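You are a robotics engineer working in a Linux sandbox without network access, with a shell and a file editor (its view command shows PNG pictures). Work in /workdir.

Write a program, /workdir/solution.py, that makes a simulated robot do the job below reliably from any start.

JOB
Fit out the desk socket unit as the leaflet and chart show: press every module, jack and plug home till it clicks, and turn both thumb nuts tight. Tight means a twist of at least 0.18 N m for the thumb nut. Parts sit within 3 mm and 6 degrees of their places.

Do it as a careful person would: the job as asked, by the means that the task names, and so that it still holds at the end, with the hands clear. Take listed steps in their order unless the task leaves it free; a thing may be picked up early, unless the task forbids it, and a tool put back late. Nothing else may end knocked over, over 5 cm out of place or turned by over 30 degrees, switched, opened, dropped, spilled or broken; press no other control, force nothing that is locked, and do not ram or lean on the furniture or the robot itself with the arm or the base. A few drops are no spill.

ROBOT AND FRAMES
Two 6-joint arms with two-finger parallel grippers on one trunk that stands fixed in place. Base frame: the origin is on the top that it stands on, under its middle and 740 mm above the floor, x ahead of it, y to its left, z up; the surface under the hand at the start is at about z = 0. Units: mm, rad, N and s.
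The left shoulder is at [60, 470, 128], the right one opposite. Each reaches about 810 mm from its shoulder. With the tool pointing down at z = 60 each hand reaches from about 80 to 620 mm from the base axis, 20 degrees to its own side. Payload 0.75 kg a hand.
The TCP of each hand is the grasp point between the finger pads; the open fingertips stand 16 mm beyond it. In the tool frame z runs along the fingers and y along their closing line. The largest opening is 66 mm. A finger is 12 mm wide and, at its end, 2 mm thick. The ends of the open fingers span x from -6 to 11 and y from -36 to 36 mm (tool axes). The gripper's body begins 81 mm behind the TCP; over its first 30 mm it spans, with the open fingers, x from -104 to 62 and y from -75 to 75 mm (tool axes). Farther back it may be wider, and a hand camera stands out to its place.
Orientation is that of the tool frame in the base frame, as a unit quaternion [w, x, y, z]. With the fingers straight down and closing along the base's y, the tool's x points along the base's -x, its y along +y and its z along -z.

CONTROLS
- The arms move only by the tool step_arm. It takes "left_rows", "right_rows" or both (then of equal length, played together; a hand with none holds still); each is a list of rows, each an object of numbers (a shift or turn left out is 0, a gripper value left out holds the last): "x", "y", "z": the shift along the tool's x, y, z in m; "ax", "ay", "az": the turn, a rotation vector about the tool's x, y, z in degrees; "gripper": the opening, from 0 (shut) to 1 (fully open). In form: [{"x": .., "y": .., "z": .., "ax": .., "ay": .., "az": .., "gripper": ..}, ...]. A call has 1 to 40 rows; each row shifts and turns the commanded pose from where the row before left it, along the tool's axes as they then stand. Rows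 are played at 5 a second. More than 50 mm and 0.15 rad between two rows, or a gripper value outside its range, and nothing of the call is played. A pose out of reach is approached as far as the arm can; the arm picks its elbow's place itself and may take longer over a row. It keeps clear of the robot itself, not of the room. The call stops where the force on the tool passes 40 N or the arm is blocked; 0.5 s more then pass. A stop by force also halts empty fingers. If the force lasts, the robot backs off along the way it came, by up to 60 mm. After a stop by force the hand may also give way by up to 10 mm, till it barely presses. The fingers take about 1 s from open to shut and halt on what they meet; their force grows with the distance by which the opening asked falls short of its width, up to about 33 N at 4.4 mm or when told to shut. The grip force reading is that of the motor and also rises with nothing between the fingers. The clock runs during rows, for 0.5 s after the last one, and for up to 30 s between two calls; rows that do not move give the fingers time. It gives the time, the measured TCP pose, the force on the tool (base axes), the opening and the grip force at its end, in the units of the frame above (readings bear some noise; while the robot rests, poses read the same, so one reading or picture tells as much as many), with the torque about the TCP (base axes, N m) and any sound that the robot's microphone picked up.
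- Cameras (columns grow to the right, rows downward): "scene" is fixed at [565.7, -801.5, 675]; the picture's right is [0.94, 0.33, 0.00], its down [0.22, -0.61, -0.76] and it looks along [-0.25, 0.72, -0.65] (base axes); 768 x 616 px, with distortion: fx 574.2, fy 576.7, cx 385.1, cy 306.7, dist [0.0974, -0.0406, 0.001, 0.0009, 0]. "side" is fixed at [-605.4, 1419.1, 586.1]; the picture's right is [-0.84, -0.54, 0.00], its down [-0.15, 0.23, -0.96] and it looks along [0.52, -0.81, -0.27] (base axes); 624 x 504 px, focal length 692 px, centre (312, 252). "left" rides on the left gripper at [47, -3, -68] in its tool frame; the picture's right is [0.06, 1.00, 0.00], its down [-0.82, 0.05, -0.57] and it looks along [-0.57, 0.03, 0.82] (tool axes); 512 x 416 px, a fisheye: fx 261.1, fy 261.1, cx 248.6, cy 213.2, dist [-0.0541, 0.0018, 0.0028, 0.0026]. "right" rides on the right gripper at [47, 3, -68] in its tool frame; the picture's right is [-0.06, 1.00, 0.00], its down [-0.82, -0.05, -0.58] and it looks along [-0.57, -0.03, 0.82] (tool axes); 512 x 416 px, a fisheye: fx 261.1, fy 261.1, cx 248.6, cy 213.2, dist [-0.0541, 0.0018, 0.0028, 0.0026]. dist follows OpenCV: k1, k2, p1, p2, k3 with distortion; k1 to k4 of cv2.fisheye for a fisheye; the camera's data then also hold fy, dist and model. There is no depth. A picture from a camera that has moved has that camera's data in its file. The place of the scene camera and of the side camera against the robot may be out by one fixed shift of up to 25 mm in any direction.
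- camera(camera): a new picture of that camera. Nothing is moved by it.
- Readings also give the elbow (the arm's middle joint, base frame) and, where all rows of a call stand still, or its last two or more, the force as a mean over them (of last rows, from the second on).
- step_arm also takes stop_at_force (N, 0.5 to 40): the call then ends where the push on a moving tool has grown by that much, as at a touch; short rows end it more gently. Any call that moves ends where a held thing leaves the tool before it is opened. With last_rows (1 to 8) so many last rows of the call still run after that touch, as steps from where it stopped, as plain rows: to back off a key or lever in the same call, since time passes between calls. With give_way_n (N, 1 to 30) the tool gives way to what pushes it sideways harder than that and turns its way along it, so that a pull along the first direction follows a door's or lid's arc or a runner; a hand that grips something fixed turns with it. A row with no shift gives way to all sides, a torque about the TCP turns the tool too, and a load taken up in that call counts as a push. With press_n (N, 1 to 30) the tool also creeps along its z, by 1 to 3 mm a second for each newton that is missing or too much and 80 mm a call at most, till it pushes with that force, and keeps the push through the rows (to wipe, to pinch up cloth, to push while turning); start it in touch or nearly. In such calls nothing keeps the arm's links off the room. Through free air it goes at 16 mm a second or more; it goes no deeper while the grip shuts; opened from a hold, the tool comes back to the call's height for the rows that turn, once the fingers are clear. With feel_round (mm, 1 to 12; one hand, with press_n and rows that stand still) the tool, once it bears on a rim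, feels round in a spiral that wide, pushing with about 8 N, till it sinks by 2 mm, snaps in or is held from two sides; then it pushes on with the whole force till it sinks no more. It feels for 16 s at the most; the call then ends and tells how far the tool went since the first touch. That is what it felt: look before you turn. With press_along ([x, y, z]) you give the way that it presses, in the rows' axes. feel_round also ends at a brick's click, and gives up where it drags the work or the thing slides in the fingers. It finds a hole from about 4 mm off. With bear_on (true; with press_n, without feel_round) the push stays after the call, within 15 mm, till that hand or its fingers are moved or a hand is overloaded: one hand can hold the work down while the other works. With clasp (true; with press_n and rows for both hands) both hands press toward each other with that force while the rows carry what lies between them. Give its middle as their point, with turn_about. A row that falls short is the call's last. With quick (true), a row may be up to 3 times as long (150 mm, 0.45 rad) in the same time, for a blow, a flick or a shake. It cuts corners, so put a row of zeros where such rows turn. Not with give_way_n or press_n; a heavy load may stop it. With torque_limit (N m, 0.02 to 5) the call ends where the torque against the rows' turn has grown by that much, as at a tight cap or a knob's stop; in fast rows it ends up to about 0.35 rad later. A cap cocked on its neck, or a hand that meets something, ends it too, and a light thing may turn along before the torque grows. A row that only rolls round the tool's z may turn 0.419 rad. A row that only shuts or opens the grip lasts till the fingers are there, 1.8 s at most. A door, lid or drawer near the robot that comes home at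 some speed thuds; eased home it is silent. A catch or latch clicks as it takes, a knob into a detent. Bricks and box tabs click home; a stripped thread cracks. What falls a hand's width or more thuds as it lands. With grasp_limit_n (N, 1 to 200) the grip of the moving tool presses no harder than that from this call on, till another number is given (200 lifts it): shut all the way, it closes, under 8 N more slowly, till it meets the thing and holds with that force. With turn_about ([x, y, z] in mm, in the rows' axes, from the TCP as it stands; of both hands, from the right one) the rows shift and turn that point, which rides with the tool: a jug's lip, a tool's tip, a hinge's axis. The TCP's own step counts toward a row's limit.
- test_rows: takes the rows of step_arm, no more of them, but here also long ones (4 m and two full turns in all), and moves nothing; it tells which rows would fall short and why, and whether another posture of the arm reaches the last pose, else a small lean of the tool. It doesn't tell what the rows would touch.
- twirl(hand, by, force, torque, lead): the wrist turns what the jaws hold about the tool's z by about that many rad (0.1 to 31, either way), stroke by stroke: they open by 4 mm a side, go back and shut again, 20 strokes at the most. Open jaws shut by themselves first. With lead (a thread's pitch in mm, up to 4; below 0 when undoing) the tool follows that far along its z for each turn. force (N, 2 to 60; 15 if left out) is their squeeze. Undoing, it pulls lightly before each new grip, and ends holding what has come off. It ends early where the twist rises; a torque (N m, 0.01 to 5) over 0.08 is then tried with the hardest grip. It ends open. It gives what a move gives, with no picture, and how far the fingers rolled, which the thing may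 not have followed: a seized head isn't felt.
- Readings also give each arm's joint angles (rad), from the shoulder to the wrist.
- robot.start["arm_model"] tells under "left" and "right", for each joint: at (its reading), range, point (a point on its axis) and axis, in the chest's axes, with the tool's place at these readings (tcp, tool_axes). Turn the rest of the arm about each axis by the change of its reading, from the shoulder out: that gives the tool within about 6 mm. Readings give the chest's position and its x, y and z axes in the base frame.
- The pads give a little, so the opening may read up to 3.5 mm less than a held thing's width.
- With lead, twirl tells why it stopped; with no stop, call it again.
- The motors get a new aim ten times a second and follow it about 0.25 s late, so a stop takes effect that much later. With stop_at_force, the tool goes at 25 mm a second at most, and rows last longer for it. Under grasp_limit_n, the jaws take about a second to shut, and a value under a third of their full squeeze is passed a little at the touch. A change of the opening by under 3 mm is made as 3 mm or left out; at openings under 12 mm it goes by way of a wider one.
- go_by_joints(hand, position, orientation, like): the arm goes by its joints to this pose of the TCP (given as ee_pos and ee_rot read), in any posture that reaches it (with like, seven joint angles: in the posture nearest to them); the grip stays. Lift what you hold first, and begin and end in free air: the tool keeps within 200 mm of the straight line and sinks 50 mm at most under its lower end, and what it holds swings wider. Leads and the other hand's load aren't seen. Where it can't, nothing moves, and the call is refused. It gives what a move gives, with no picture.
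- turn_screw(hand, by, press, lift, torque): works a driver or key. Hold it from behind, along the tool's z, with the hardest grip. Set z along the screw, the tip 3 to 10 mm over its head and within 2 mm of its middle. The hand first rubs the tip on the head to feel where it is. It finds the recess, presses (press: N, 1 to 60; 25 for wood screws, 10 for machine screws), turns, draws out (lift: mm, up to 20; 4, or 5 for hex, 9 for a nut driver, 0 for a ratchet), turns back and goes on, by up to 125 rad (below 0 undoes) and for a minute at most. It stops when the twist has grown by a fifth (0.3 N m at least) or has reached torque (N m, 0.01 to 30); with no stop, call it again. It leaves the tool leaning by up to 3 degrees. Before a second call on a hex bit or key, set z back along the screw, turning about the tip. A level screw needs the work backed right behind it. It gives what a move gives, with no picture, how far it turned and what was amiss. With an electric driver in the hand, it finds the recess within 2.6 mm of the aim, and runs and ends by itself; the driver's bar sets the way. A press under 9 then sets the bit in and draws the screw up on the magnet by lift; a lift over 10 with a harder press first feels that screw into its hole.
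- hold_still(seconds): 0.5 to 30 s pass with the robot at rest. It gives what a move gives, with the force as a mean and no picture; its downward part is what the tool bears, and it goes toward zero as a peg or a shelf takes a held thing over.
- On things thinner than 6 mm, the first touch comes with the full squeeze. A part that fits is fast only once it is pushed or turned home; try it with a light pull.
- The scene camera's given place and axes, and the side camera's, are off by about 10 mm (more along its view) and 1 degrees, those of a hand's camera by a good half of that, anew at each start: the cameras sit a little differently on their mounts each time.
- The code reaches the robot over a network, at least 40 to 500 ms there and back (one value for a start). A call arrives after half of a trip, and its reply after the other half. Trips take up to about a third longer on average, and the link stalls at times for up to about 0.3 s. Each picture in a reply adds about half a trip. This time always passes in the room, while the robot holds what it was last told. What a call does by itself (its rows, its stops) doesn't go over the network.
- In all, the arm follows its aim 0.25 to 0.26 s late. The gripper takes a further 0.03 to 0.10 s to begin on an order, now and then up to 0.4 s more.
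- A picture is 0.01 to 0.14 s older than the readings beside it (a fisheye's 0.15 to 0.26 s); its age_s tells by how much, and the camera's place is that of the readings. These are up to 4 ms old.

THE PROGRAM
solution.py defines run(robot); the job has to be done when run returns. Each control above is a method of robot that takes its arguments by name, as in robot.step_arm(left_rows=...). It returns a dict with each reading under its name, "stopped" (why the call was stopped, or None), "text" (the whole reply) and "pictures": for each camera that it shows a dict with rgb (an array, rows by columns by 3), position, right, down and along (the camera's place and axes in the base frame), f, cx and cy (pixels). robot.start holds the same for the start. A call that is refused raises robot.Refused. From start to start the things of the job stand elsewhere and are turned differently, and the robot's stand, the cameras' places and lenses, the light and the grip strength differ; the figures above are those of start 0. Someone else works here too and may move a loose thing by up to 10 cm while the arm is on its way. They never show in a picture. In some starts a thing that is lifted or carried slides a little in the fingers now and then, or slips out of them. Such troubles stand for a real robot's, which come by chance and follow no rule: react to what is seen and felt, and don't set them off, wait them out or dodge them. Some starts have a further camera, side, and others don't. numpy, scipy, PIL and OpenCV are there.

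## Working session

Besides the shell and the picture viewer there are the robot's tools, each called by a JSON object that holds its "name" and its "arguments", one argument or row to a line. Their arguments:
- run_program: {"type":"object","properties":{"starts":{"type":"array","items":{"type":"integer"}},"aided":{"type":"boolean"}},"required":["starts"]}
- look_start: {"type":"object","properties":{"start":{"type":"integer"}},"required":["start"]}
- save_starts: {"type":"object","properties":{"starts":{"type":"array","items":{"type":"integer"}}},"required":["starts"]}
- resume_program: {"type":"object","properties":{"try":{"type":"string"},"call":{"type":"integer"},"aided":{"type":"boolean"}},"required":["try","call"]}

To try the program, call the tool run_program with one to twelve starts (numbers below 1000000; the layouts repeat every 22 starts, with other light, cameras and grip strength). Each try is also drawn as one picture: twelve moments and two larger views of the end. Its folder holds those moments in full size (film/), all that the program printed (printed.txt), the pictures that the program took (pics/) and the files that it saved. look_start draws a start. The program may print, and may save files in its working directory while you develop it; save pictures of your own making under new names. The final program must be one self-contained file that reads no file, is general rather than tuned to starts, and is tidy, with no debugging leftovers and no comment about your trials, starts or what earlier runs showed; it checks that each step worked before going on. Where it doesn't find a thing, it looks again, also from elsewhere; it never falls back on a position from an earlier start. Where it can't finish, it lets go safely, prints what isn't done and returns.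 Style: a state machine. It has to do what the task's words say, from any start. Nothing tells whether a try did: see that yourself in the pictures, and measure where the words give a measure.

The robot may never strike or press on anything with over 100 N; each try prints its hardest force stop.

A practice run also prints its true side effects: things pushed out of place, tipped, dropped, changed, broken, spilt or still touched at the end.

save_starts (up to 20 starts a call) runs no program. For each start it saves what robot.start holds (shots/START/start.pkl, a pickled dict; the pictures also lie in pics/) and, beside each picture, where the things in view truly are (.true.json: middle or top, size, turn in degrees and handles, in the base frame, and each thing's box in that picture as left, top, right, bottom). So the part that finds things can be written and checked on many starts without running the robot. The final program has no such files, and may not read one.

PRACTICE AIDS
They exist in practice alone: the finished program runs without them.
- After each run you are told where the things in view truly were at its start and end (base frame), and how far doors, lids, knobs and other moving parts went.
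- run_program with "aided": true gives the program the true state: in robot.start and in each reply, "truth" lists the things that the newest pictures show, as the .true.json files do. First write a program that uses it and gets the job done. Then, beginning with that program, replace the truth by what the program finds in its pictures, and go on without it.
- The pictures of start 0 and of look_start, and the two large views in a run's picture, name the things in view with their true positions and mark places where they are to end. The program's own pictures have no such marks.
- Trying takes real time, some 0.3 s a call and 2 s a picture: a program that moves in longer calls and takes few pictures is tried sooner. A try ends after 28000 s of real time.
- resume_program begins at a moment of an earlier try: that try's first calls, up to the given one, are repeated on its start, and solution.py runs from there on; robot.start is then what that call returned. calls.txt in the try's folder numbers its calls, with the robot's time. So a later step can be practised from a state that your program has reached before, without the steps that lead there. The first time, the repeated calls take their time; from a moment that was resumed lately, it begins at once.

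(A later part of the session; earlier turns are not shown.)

View /workdir/v/a.png

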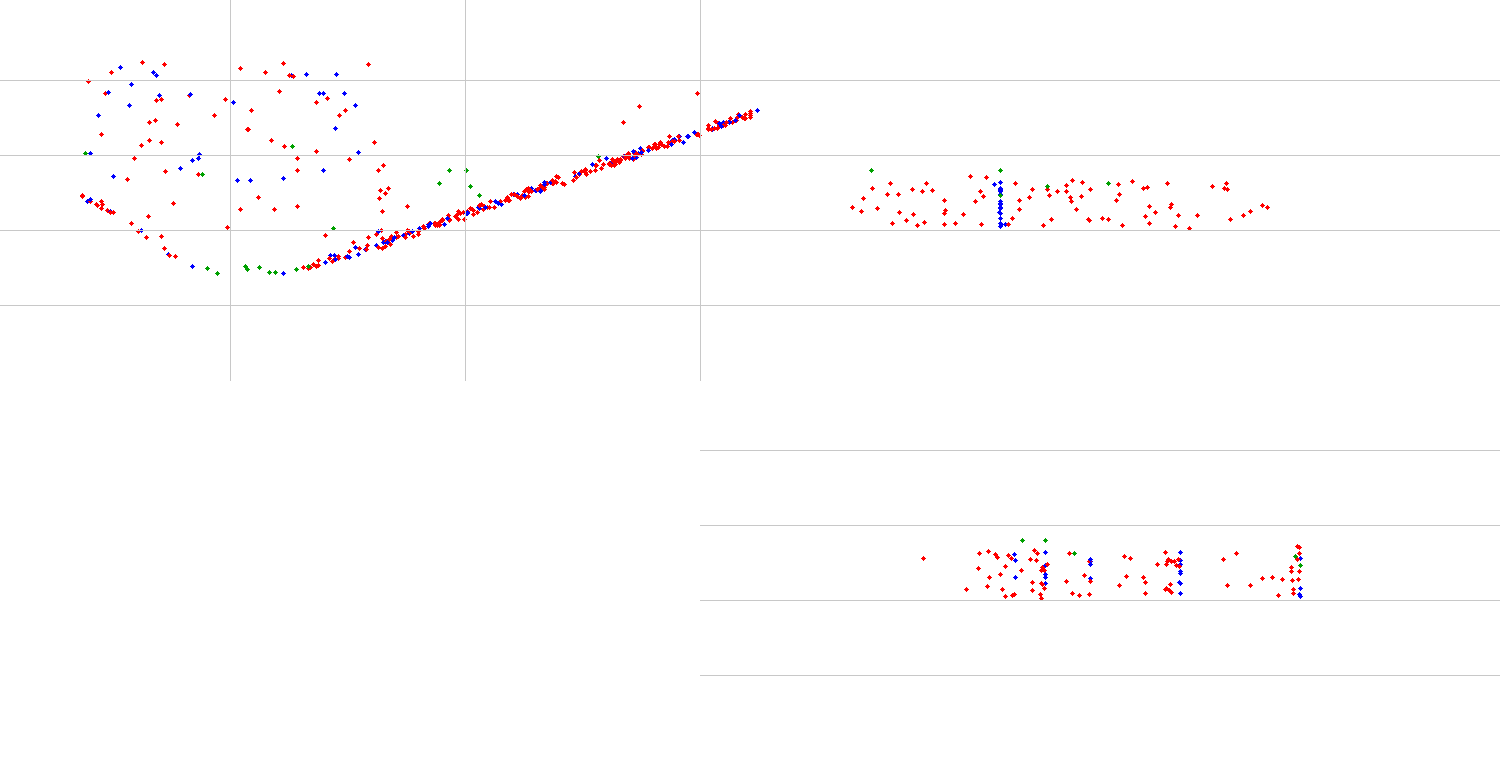

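```bash
cd /workdir; wc src/*.py exp/lib.py exp/dev.py; cat exp/dev.py; cat solution.py | head -30
```

```text
    97    334   2301 src/a_geom.py
   401   2737  20049 src/b_vision.py
   153    999   7632 src/c_arm.py
   213   1134   8448 src/d_things.py
    89    692   5198 src/e_parts.py
   165    940   8023 src/e_rcontrol.py
   112    675   5666 src/f_room.py
   116    698   5953 src/g_move.py
   227   1621  12167 src/h_find.py
   199   1450  11572 src/h_survey.py
   190   1343  11345 src/i_plan.py
   496   2763  25695 src/k_job.py
    61    243   4014 exp/lib.py
    52    198   2687 exp/dev.py
  2571  15827 130750 total
"""dev wrapper: logs, state pickles, resume"""
import sys; sys.path.insert(0,'/workdir/exp')
import lib
from lib import *
import traceback, copy, json
class Proxy:
    def __init__(s,robot,n=0): s.r=robot; s.n=n; s.t=robot.start['t']; s.start=robot.start; s.Refused=robot.Refused; s.picn={}
    def __getattr__(s,name):
        f=getattr(s.r,name)
        def g(**k):
            s.n+=1; r=f(**k); s.t=r.get('t',s.t) or s.t
            if name!='camera':
                e=extra(r['text']).replace('; the commanded pose is now the measured one','')
                if e: lib.log('    TEXT',e[:300])
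            return r
        return g
def fmt(a):
    if isinstance(a,np.ndarray): return '['+' '.join('%.1f'%x for x in a.ravel())+']'
    if isinstance(a,float): return '%.1f'%a
    if isinstance(a,(list,tuple)): return '('+', '.join(x if isinstance(x,str) else '%.2f'%x if isinstance(x,float) else fmt(x) for x in a)+')'
    return str(a)
def run(robot,resume=None,patch=None,stop=None):
    out=open('log.txt','w'); shows=open('shows.pkl','wb'); os.makedirs('st',exist_ok=True)
    P=Proxy(robot,int(resume.split('/')[-1].split('.')[0]) if resume else 0)
    def log(*a,level=0,job=None,state=None):
        print('%d %.0f %.0f'%(P.n,P.t,time.process_time()),*map(fmt,a),file=out,flush=True)
        if job is not None and state.name in('CHOOSE','DECIDE','RECOVER'):
            r,job.body.robot=job.body.robot,None
            try: pickle.dump((job,state.name,{k:getattr(lib,k).grasps for k in KINDS}),open('st/%d.pkl'%P.n,'wb'))
            finally: job.body.robot=r
        if job is not None and stop and stop(job,state): raise KeyboardInterrupt
    def show(view,tag,thing,T,at=None):
        pickle.dump(dict(n=view.call,tag=tag,name=thing.name,T=T,at=at,view={k:x for k,x in view.__dict__.items() if k not in('tone','free','unmasked','maps')}),shows); shows.flush()
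    lib.log,lib.show=log,show
    look0=lib.Body.look
    def look(s,arm):
        v=look0(s,arm); v.call=P.n; return v
    lib.Body.look=look
    seek0=lib.Scout.seek
    def seek(s,things,around,views=()):
        if views: pickle.dump(dict(views=[({k:x for k,x in v.__dict__.items() if k not in('tone','free','unmasked','maps')}) for v in views],unit=s.room.unit),open('wide.pkl','wb'))
        return seek0(s,things,around,views)
    lib.Scout.seek=seek
    try:
        if resume:
            job,state=load_job('/workdir/runs/'+resume); job.body.robot=P
            if patch: patch(job)
            job.run(State[state])
        else: Job(P).run()
    except KeyboardInterrupt: print('stopped by dev')
    except Exception: log(traceback.format_exc()); print(traceback.format_exc()[-600:])
    log('END')
import sys; sys.path.insert(0,'/workdir/exp')
from lib import *
def run(robot):
    room=Room([]); m=Mover(robot,room); out=open('log.txt','w'); views=[]
    p=lambda *a: print('%.0f %.1f'%(m.time,time.process_time()),*a,file=out,flush=True)
    cal=Calibration({h:a.geometry for h,a in m.arms.items()},room.unit)
    try:
        for arm in m.arms.values(): m.park(arm)
        for n,(hand,arm) in enumerate(m.arms.items()):
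            g=SIDE[hand]; own=[]
            for k in range(7):
                if k==0: T=pose((270,70*g,200),DOWN)
                else:
                    x,y,d=CALIBRATION_SIGHTS[k-1]; T,c=m.vantage(arm,apply(room.unit,(x,y*g,30)),d,own,.3)
                    if T is None: p('skip',k); continue
                m.travel(arm,T,OPENING); v=m.look(arm); f=search(v,UNIT,room.unit,(105,60)[n] if not own else 30 if len(own)<3 else 15,6); del v.maps
                v.tag='cal'; own.append(v); views.append(v); d=difference(f.T,room.unit)
                p(hand,k,'%.2f'%f.score,arm.q,d[:3],np.degrees(d[3:]))
                if f.score>.5: cal.add(v,f); cal.solve(3); room.unit=cal.unit
            eye,score=see_fingers(own[:3],arm.geometry); arm.geometry.eye=eye; cal.solve(1); p('fingers %.2f'%score,arm.geometry.fingers[:3,3],np.degrees(log_rot(arm.geometry.fingers[:3,:3])))
            for x,y in SURVEY_POINTS:
                T,c=m.vantage(arm,np.array([x,y*g,0.]),235)
                if T is None: p('none',x,y); continue
                m.travel(arm,T,OPENING); v=m.look(arm); v.tag='survey'; views.append(v)
                f=fit_shape([v],UNIT,room.unit,firm(3,.7)); d=difference(f.T,room.unit); p(hand,x,y,'cost %.1f %.2f %d'%(c,f.score,f.seen),d[:3],np.degrees(d[3:]))
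                if f.score>.5 and f.seen>60: cal.add(v,f); cal.solve(1); room.unit=cal.unit
            m.park(arm)
        p('unit',room.unit[:3,3])
    finally:
        pickle.dump(dict(views=[pack(v) for v in views],cal=cal),open('survey.pkl','wb'))
```

```bash
cd /workdir; cat src/a_geom.py src/c_arm.py src/e_rcontrol.py
```

```text
import enum
import itertools
import math
import re

import cv2
import numpy as np

HANDS = ("left", "right")
EX, EY, EZ = np.eye(3)
norm = np.linalg.norm
rad = np.radians


# ---------------------------------------------------------------- poses (4 x 4, millimetres; also stacks of them)

def rot(axis, angle):
    R = np.zeros(np.shape(angle) + (3, 3))
    i, j = (axis + 1) % 3, (axis + 2) % 3
    R[..., axis, axis] = 1
    R[..., i, i] = R[..., j, j] = np.cos(angle)
    R[..., j, i] = np.sin(angle)
    R[..., i, j] = -R[..., j, i]
    return R


def rot_x(angle):
    return rot(0, angle)


def rot_y(angle):
    return rot(1, angle)


def rot_z(angle):
    return rot(2, angle)


def exp_rot(v):
    return cv2.Rodrigues(np.asarray(v, float))[0]


def log_rot(R):
    axis = np.array([R[2, 1] - R[1, 2], R[0, 2] - R[2, 0], R[1, 0] - R[0, 1]]) / 2
    cosine = (np.trace(R) - 1) / 2
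    if cosine < -0.999:
        return cv2.Rodrigues(np.ascontiguousarray(R))[0].ravel()
    return unit(axis) * math.atan2(norm(axis), cosine)


def pose(p=(0, 0, 0), R=np.eye(3)):
    T = np.zeros(np.broadcast_shapes(np.shape(p)[:-1], R.shape[:-2]) + (4, 4))
    T[..., :3, :3], T[..., :3, 3], T[..., 3, 3] = R, p, 1
    return T


def inv(T):
    R = np.swapaxes(T[..., :3, :3], -1, -2)
    return pose(-(R @ T[..., :3, 3:])[..., 0], R)


def apply(T, P):
    """Many points by one pose, or one point by many poses."""
    if T.ndim > 2:
        return T[..., :3, :3] @ np.asarray(P, float) + T[..., :3, 3]
    return np.asarray(P, float) @ T[:3, :3].T + T[:3, 3]


def shifted(T, d):
    return pose(T[..., :3, 3] + d, T[..., :3, :3])


def nudged(T, x):
    """T shifted by x[:3] and turned about its own origin by x[3:], both in the outer axes."""
    return pose(T[:3, 3] + x[:3], exp_rot(x[3:]) @ T[:3, :3])


def difference(A, B):
    """The nudge that takes B to A."""
    return np.r_[A[:3, 3] - B[:3, 3], log_rot(A[:3, :3] @ B[:3, :3].T)]


def unit(v):
    v = np.asarray(v, float)
    return v / (norm(v, axis=-1, keepdims=True) + 1e-12)


def angle_to(direction, axis):
    """Degrees between unit vectors and an axis."""
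    return np.degrees(np.arccos(np.clip(direction @ axis, -1, 1)))


def circle_steps(degrees):
    return rad(np.arange(0, 360, degrees))


DOWN = np.diag([-1.0, 1.0, -1.0])


# ---------------------------------------------------------------- the arms' geometry and its errors

SIDE = {"left": 1, "right": -1}
UPPER, FOREARM, WRIST = np.array([60.0, 0, 300]), 300.0, 199.75
JOINT_LOW = np.array([-1.12, -1.70, 0.40, -2.95, 0.22, -3.0])
JOINT_HIGH = np.array([1.32, 1.17, 2.65, 2.95, 2.10, 3.0])
USUAL = np.array([0.6, 0.3, 1.3, 0, 1.5, 0])
ERROR_SD = np.r_[np.radians([1.0, 1.0, 1.0, 2.0, 2.0, 2.0]), np.radians([0.01, 0.1, 0.15, 0.4, 0.5, 1.0]), np.radians([0.2] * 6),
                 [4, 4, 4], np.radians([0.5] * 3), [3, 3, 3], np.radians([0.45] * 3)]


def shoulder(hand):
    return np.array([60.0, 470.0 * SIDE[hand], 128.0])


def links(hand, q):
    """The poses of the upper arm, the forearm and the tool, for an arm without errors."""
    s, q = -SIDE[hand], np.moveaxis(q, -1, 0)
    upper = pose(shoulder(hand), rot_z(s * q[0]) @ rot_y(q[1]))
    forearm = upper @ pose(UPPER, rot_y(q[2]) @ rot_z(s * q[3]))
    return upper, forearm, forearm @ pose(EZ * FOREARM, rot_y(q[4])) @ pose(EZ * WRIST, rot_z(s * q[5]))


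def forward(hand, q):
    return links(hand, q)[2]


def chain(hand, q):
    """A point on each joint's axis, the axes, and the tool's pose."""
    s, (upper, forearm, T) = -SIDE[hand], links(hand, q)
    foot, elbow, wrist = upper[:3, 3], forearm[:3, 3], T[:3, 3] - WRIST * T[:3, 2]
    return (np.array([foot, foot, elbow, wrist, wrist, wrist]),
            np.array([s * EZ, upper[:3, 1], upper[:3, 1], s * forearm[:3, 2], forearm[:3, 1], s * T[:3, 2]]), T)


def backward(hand, T):
    """The joint angles (elbow up, wrist bent down) for tool poses; NaN where out of reach."""
    s = -SIDE[hand]
    w = T[..., :3, 3] - T[..., :3, 2] * WRIST - shoulder(hand)
    upper, offset = math.hypot(UPPER[0], UPPER[2]), math.atan2(UPPER[0], UPPER[2])
    c = ((w * w).sum(-1) - upper ** 2 - FOREARM ** 2) / (2 * upper * FOREARM)
    bend, swing = np.arccos(np.where(np.abs(c) > 1, np.nan, c)), np.arctan2(w[..., 1], w[..., 0])
    lean = np.arctan2(norm(w[..., :2], axis=-1), w[..., 2]) - np.arctan2(FOREARM * np.sin(bend), upper + FOREARM * c)
    M = rot_y(-lean - bend) @ rot_z(-swing) @ T[..., :3, :3]
    return np.stack([s * swing, lean - offset, bend + offset, s * np.arctan2(M[..., 1, 2], M[..., 0, 2]),
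                     np.arccos(np.clip(M[..., 2, 2], -1, 1)), s * np.arctan2(M[..., 2, 1], -M[..., 2, 0])], -1)


def strain(q):
    """A cost for joints near their ends; infinite beyond them."""
    room = np.nan_to_num(np.minimum(q - JOINT_LOW, JOINT_HIGH - q), nan=-1)
    cost = 3 * np.exp(-np.maximum(room, 0) / (0.03, 0.05, 0.06, 0.1, 0.1, 0.08)).sum(-1)
    return np.where(room.min(-1) > 0, cost + 0.1 * np.nan_to_num(q[..., 3]) ** 2, np.inf)


def weight_torques(points, axes, T):
    """Roughly what the arm's own weight asks of each joint, in N m."""
    centres = np.array([0.3 * points[1] + 0.7 * points[2], 0.45 * points[2] + 0.55 * points[3], apply(T, (-10, 0, -110))])
    loads = np.array([0.8, 1.0, 0.9]) * 9.81e-3 * (np.arange(6)[:, None] <= (1, 2, 5))
    levers = (loads[:, :, None] * (centres - points[:, None])).sum(1)
    return levers[:, 0] * axes[:, 1] - levers[:, 1] * axes[:, 0]


class Geometry:
    """Where an arm's camera and fingers truly are at given joint readings.

    The errors are each joint's offset, sag and scale, the stand's shift and turn, and those of the camera's mount.
    eye is the camera's pose against the fingers, as the camera itself sees them."""

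    def __init__(self, hand, mount):
        self.hand, self.given_mount, self.eye = hand, mount, mount
        self.set_errors(np.zeros(len(ERROR_SD)))

    def set_errors(self, x):
        self.errors = x
        self.stand = nudged(pose(shoulder(self.hand)), x[18:24]) @ pose(-shoulder(self.hand))
        self.mount = nudged(self.given_mount, x[24:30])
        self.fingers = self.mount @ inv(self.eye)

    def joint_error(self, q):
        x = self.errors
        return x[:6] + x[6:12] * weight_torques(*chain(self.hand, q)) + x[12:18] * (q - USUAL)

    def tool(self, q):
        return self.stand @ forward(self.hand, q + self.joint_error(q)) @ self.fingers

    def rough_links(self, q):
        upper, forearm, T = links(self.hand, q + self.errors[:6] + self.errors[12:18] * (q - USUAL))
        return self.stand @ upper, self.stand @ forearm, self.stand @ T @ self.fingers

    def rough_joints(self, T):
        q = backward(self.hand, inv(self.stand) @ T @ inv(self.fingers)) - self.errors[:6]
        return q - self.errors[12:18] * (q - USUAL)

    def joints(self, T):
        """The readings that put the tool at T; NaN where out of reach."""
        q = backward(self.hand, inv(self.stand) @ T @ inv(self.fingers))
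        return q - self.joint_error(q - self.joint_error(q - self.errors[:6]))

    def slopes(self, q, about):
        """The tool's pose, and how each error nudges a thing that rides with the camera at the point about."""
        load = weight_torques(*chain(self.hand, q))
        points, axes, T = chain(self.hand, q + self.joint_error(q))
        points, axes, T = apply(self.stand, points), axes @ self.stand[:3, :3].T, self.stand @ T

        def turning(axes, points):
            return np.vstack([np.cross(axes, about - points).T, axes.T])

        joints, tool_axes = turning(axes, points), T[:3, :3].T
        return T, np.hstack([joints, joints * load, joints * (q - USUAL), np.eye(6)[:, :3], turning(np.eye(3), points[0]),
                             np.vstack([tool_axes.T, np.zeros((3, 3))]), turning(tool_axes, (T @ self.mount)[:3, 3])])


def loosened(information, lever, shift, turn):
    """The information on a pose that remains if the camera, at lever from it, is unsure by shift (mm) and turn (degrees)."""
    spread = np.linalg.inv(firm(shift, turn, lever=lever))
    return np.linalg.inv(np.linalg.inv(information + 1e-6 * np.eye(6)) + spread)


class Calibration:
    """Learns the errors of both arms, and at first the unit's place, from views of the unit."""

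    def __init__(self, geometries, unit_pose):
        self.geometries, self.unit, self.unit_free = geometries, unit_pose, True
        self.sightings = {hand: [] for hand in HANDS}

    def add(self, view, fit):
        information = loosened(fit.information * 0.25, view.T[:3, 3] - fit.T[:3, 3], 0.2, 0.06)
        kept = self.sightings[view.hand]
        kept.append((view.q, inv(view.T) @ fit.T, information))
        if len(kept) > 50:
            del kept[12]

    def solve(self, rounds=1):
        n = len(ERROR_SD)
        for _ in range(rounds):
            H = np.diag(np.r_[1 / ERROR_SD ** 2, 1 / ERROR_SD ** 2, np.full(3, 1e-4 if self.unit_free else 1e12)])
            g = -H @ np.r_[self.geometries["left"].errors, self.geometries["right"].errors, 0, 0, 0]
            for k, hand in enumerate(HANDS):
                geometry, own = self.geometries[hand], np.r_[k * n:k * n + n, 2 * n:2 * n + 3]
                for q, seen, information in self.sightings[hand]:
                    T, J = geometry.slopes(q, self.unit[:3, 3])
                    J = np.c_[J, -np.eye(6)[:, (0, 1, 5)]]
                    r = difference(self.unit, T @ geometry.mount @ seen)
                    trust = 1 / (1 + r @ information @ r / 40)
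                    H[np.ix_(own, own)] += J.T @ information @ J * trust
                    g[own] += J.T @ information @ r * trust
            step = np.linalg.solve(H, g)
            for k, hand in enumerate(HANDS):
                self.geometries[hand].set_errors(self.geometries[hand].errors + step[k * n:k * n + n])
            self.unit = nudged(self.unit, np.r_[step[-3:-1], 0, 0, 0, step[-1]])


# ---------------------------------------------------------------- moving the arms

class Trouble(Exception):
    """A step did not go as it should."""


def friction(hand, q):
    """How far each joint hangs from its command, and how far it trails it when it moves (rad)."""
    load = weight_torques(*chain(hand, q))[1]
    return np.array([0, 1 + 2 * load, 7, 0, 0, 0]) / 1000, np.array([2.3, 2 + 1.3 * abs(load), 8.5, 2, 3, 2.3]) / 1000


STIFFNESS = np.array([60, 265, 227, 40, 60, 10.0])
EMPTY = 1.8


class Arm:
    """One arm: its readings, the command that it is believed to hold, and its load with its pose in the tool's axes."""

    def __init__(self, hand, start):
        self.hand = hand
        self.offset, self.offset_sums = np.zeros(6), (np.eye(6) * 0.02, np.zeros(6))
        self.read(start)
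        self.geometry = Geometry(hand, inv(forward(hand, self.q)) @ View(start["pictures"][hand]).T)
        self.command = self.q.copy()
        self.load, self.grasp, self.held_width = None, None, 0.0

    def read(self, reply):
        angles = np.delete(reply[self.hand + "_joint angles"], 2)
        self.reading = pose(reply[self.hand + "_ee_pos"], forward(self.hand, angles)[:3, :3])
        self.q = backward(self.hand, shifted(self.reading, self.offset[:3] + self.reading[:3, :3] @ self.offset[3:]))
        self.width, self.squeeze = reply[self.hand + "_width"], reply[self.hand + "_finger_force"]
        self.force, self.torque = np.array(reply[self.hand + "_ft_force"]), np.array(reply[self.hand + "_torque"])

    def read_picture(self, view):
        """Take the finer pose that comes with a picture, and learn how the plain readings differ from it."""
        T = view.T @ inv(self.geometry.given_mount)
        self.q = backward(self.hand, T)
        A, gap = np.c_[np.eye(3), T[:3, :3]], T[:3, 3] - self.reading[:3, 3]
        if norm(gap - A @ self.offset) < 4:
            self.offset_sums = self.offset_sums[0] + A.T @ A, self.offset_sums[1] + A.T @ gap
            self.offset = np.linalg.solve(*self.offset_sums)

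    @property
    def tool(self):
        return self.geometry.tool(self.q)

    def joints(self, T):
        q = self.geometry.joints(T)
        if np.isnan(q).any():
            raise Trouble("a pose is out of reach")
        return q

    def line(self, A, B, step=10.0):
        """Joint angles along the straight way between two tool poses."""
        d = difference(B, A)
        n = max(1, math.ceil(max(norm(d[:3]) / step, norm(d[3:]) / (step * 0.006))))
        return [self.joints(nudged(A, d * i / n)) for i in range(1, n + 1)]

    def through(self, stops):
        """Joint angles, closely spaced, from here through the stops."""
        way = [self.q]
        for stop in stops:
            way += list(np.linspace(way[-1], stop, 2 + int(np.abs((stop - way[-1]) * (1, 1, 1, 0.5, 0.5, 0.3)).max() / 0.025))[1:])
        return np.array(way)

    def paced(self, way, gaps):
        """One set of joint angles a row along a way: slower at both ends and where the gaps to other things are small."""
        T = forward(self.hand, way)
        lengths = np.maximum(norm(np.diff(T[:, :3, 3], axis=0), axis=1) / 38, norm(np.diff(T[:, :3, :3], axis=0), axis=(1, 2)) / 0.18)
        along = np.r_[0, np.cumsum(lengths / np.clip(np.minimum(gaps[1:], gaps[:-1]) / 24, 0.25, 1) + 1e-6)]
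        steps = np.r_[0.6, np.ones(max(0, math.ceil(along[-1] - 1.45))), 0.6, 0.25]
        marks = np.cumsum(steps) / steps.sum() * along[-1]
        return list(np.array([np.interp(marks, along, column) for column in way.T]).T)

    def commands(self, way, rest=1, relax=True):
        """The commands that make the joints follow a way despite their friction, ending with that friction relaxed."""
        lean, last, out = np.zeros(6), self.q, []
        for q in way:
            lean = np.clip(lean + (q - last) / 0.0015, -1, 1)
            hang, trail = friction(self.hand, q)
            out.append(q - hang + trail * lean)
            last = q
        return out + out[-1:] * rest + [last - hang] * relax

    def bearing(self, point, force):
        """The command that makes the soft joints, from where they are, bear on a point with a force (N)."""
        points, axes, _ = chain(self.hand, self.q)
        return self.q - friction(self.hand, self.q)[0] + np.cross(axes, point - points) @ force / 1000 / STIFFNESS

    def rows(self, commands):
        """Rows of step_arm that lead through the commands; a step too long for one row is split."""
        rows, here = [], forward(self.hand, self.command)
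        for command in commands:
            goal = forward(self.hand, command)
            d = difference(goal, here)
            n = max(1, math.ceil(norm(d[:3]) / 49), math.ceil(norm(d[3:]) / 0.148))
            for _ in range(n):
                then = nudged(here, d / n)
                step = inv(here) @ then
                rows.append(dict(zip(("x", "y", "z", "ax", "ay", "az"),
                                     np.r_[step[:3, 3] / 1000, np.degrees(log_rot(step[:3, :3]))].tolist())))
                here = then
        self.command = commands[-1] if commands else self.command
        return rows


class Body:
    """The robot's calls, with both arms' readings kept up to date."""

    def __init__(self, robot):
        self.robot = robot
        self.arms = {hand: Arm(hand, robot.start) for hand in HANDS}
        self.text, self.stopped, self.sounds, self.pictures = "", None, [], 0

    def call(self, name, **arguments):
        try:
            reply = getattr(self.robot, name)(**arguments)
        except self.robot.Refused as refusal:
            raise Trouble(f"the robot refused: {refusal}") from None
        for arm in self.arms.values():
            arm.read(reply)
        self.text, self.stopped = self.text + reply["text"], reply["stopped"]
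        self.sounds += re.findall(r"snap|pop|click", " ".join(re.findall(r"heard:(.*)", reply["text"])))

    def play(self, commands, widths=None, **options):
        """Play each arm's commands together. Returns whether all ran to their end."""
        rows = {arm: arm.rows(own) for arm, own in commands.items()}
        count = max(map(len, rows.values()))
        for arm, own in rows.items():
            own += [{"x": 0.0} for _ in range(count - len(own))]
            if widths and arm in widths:
                own[0]["gripper"] = min(1.0, widths[arm] / OPENING)
        self.text = ""
        for i in range(0, count, 40):
            self.call("step_arm", **{arm.hand + "_rows": own[i:i + 40] for arm, own in rows.items()}, **options)
            whole = not self.stopped and "out of reach" not in self.text
            if not whole or "press_n" in options:
                for arm in rows:
                    arm.command = arm.q.copy()
            if any(arm.load and arm.width < EMPTY for arm in self.arms.values()):
                raise Trouble("a thing left the fingers")
            if not whole:
                return False
        return True

    def follow(self, ways, widths=None, rest=1, **options):
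        """Follow ways through free air, and learn from where the arms come to rest."""
        if not self.play({arm: arm.commands(way, rest) for arm, way in ways.items()}, widths, **options):
            raise Trouble(f"a move was cut short: {self.stopped or 'out of reach'}")
        for arm, way in ways.items():
            log("   off", arm.hand[0], (forward(arm.hand, arm.q) - forward(arm.hand, way[-1]))[:3, 3], level=2)
            arm.command = arm.command + arm.q - way[-1]

    def look(self, arm):
        view = View(self.robot.camera(camera=arm.hand)["pictures"][arm.hand])
        geometry, self.pictures = arm.geometry, self.pictures + 1
        arm.read_picture(view)
        view.number, view.hand, view.q, view.opening, view.tool = self.pictures, arm.hand, arm.q, arm.width, arm.tool
        view.T = view.tool @ geometry.eye
        view.unmasked = view.free.copy()
        mask_own_fingers(view, geometry.eye, arm.width)
        return view
```

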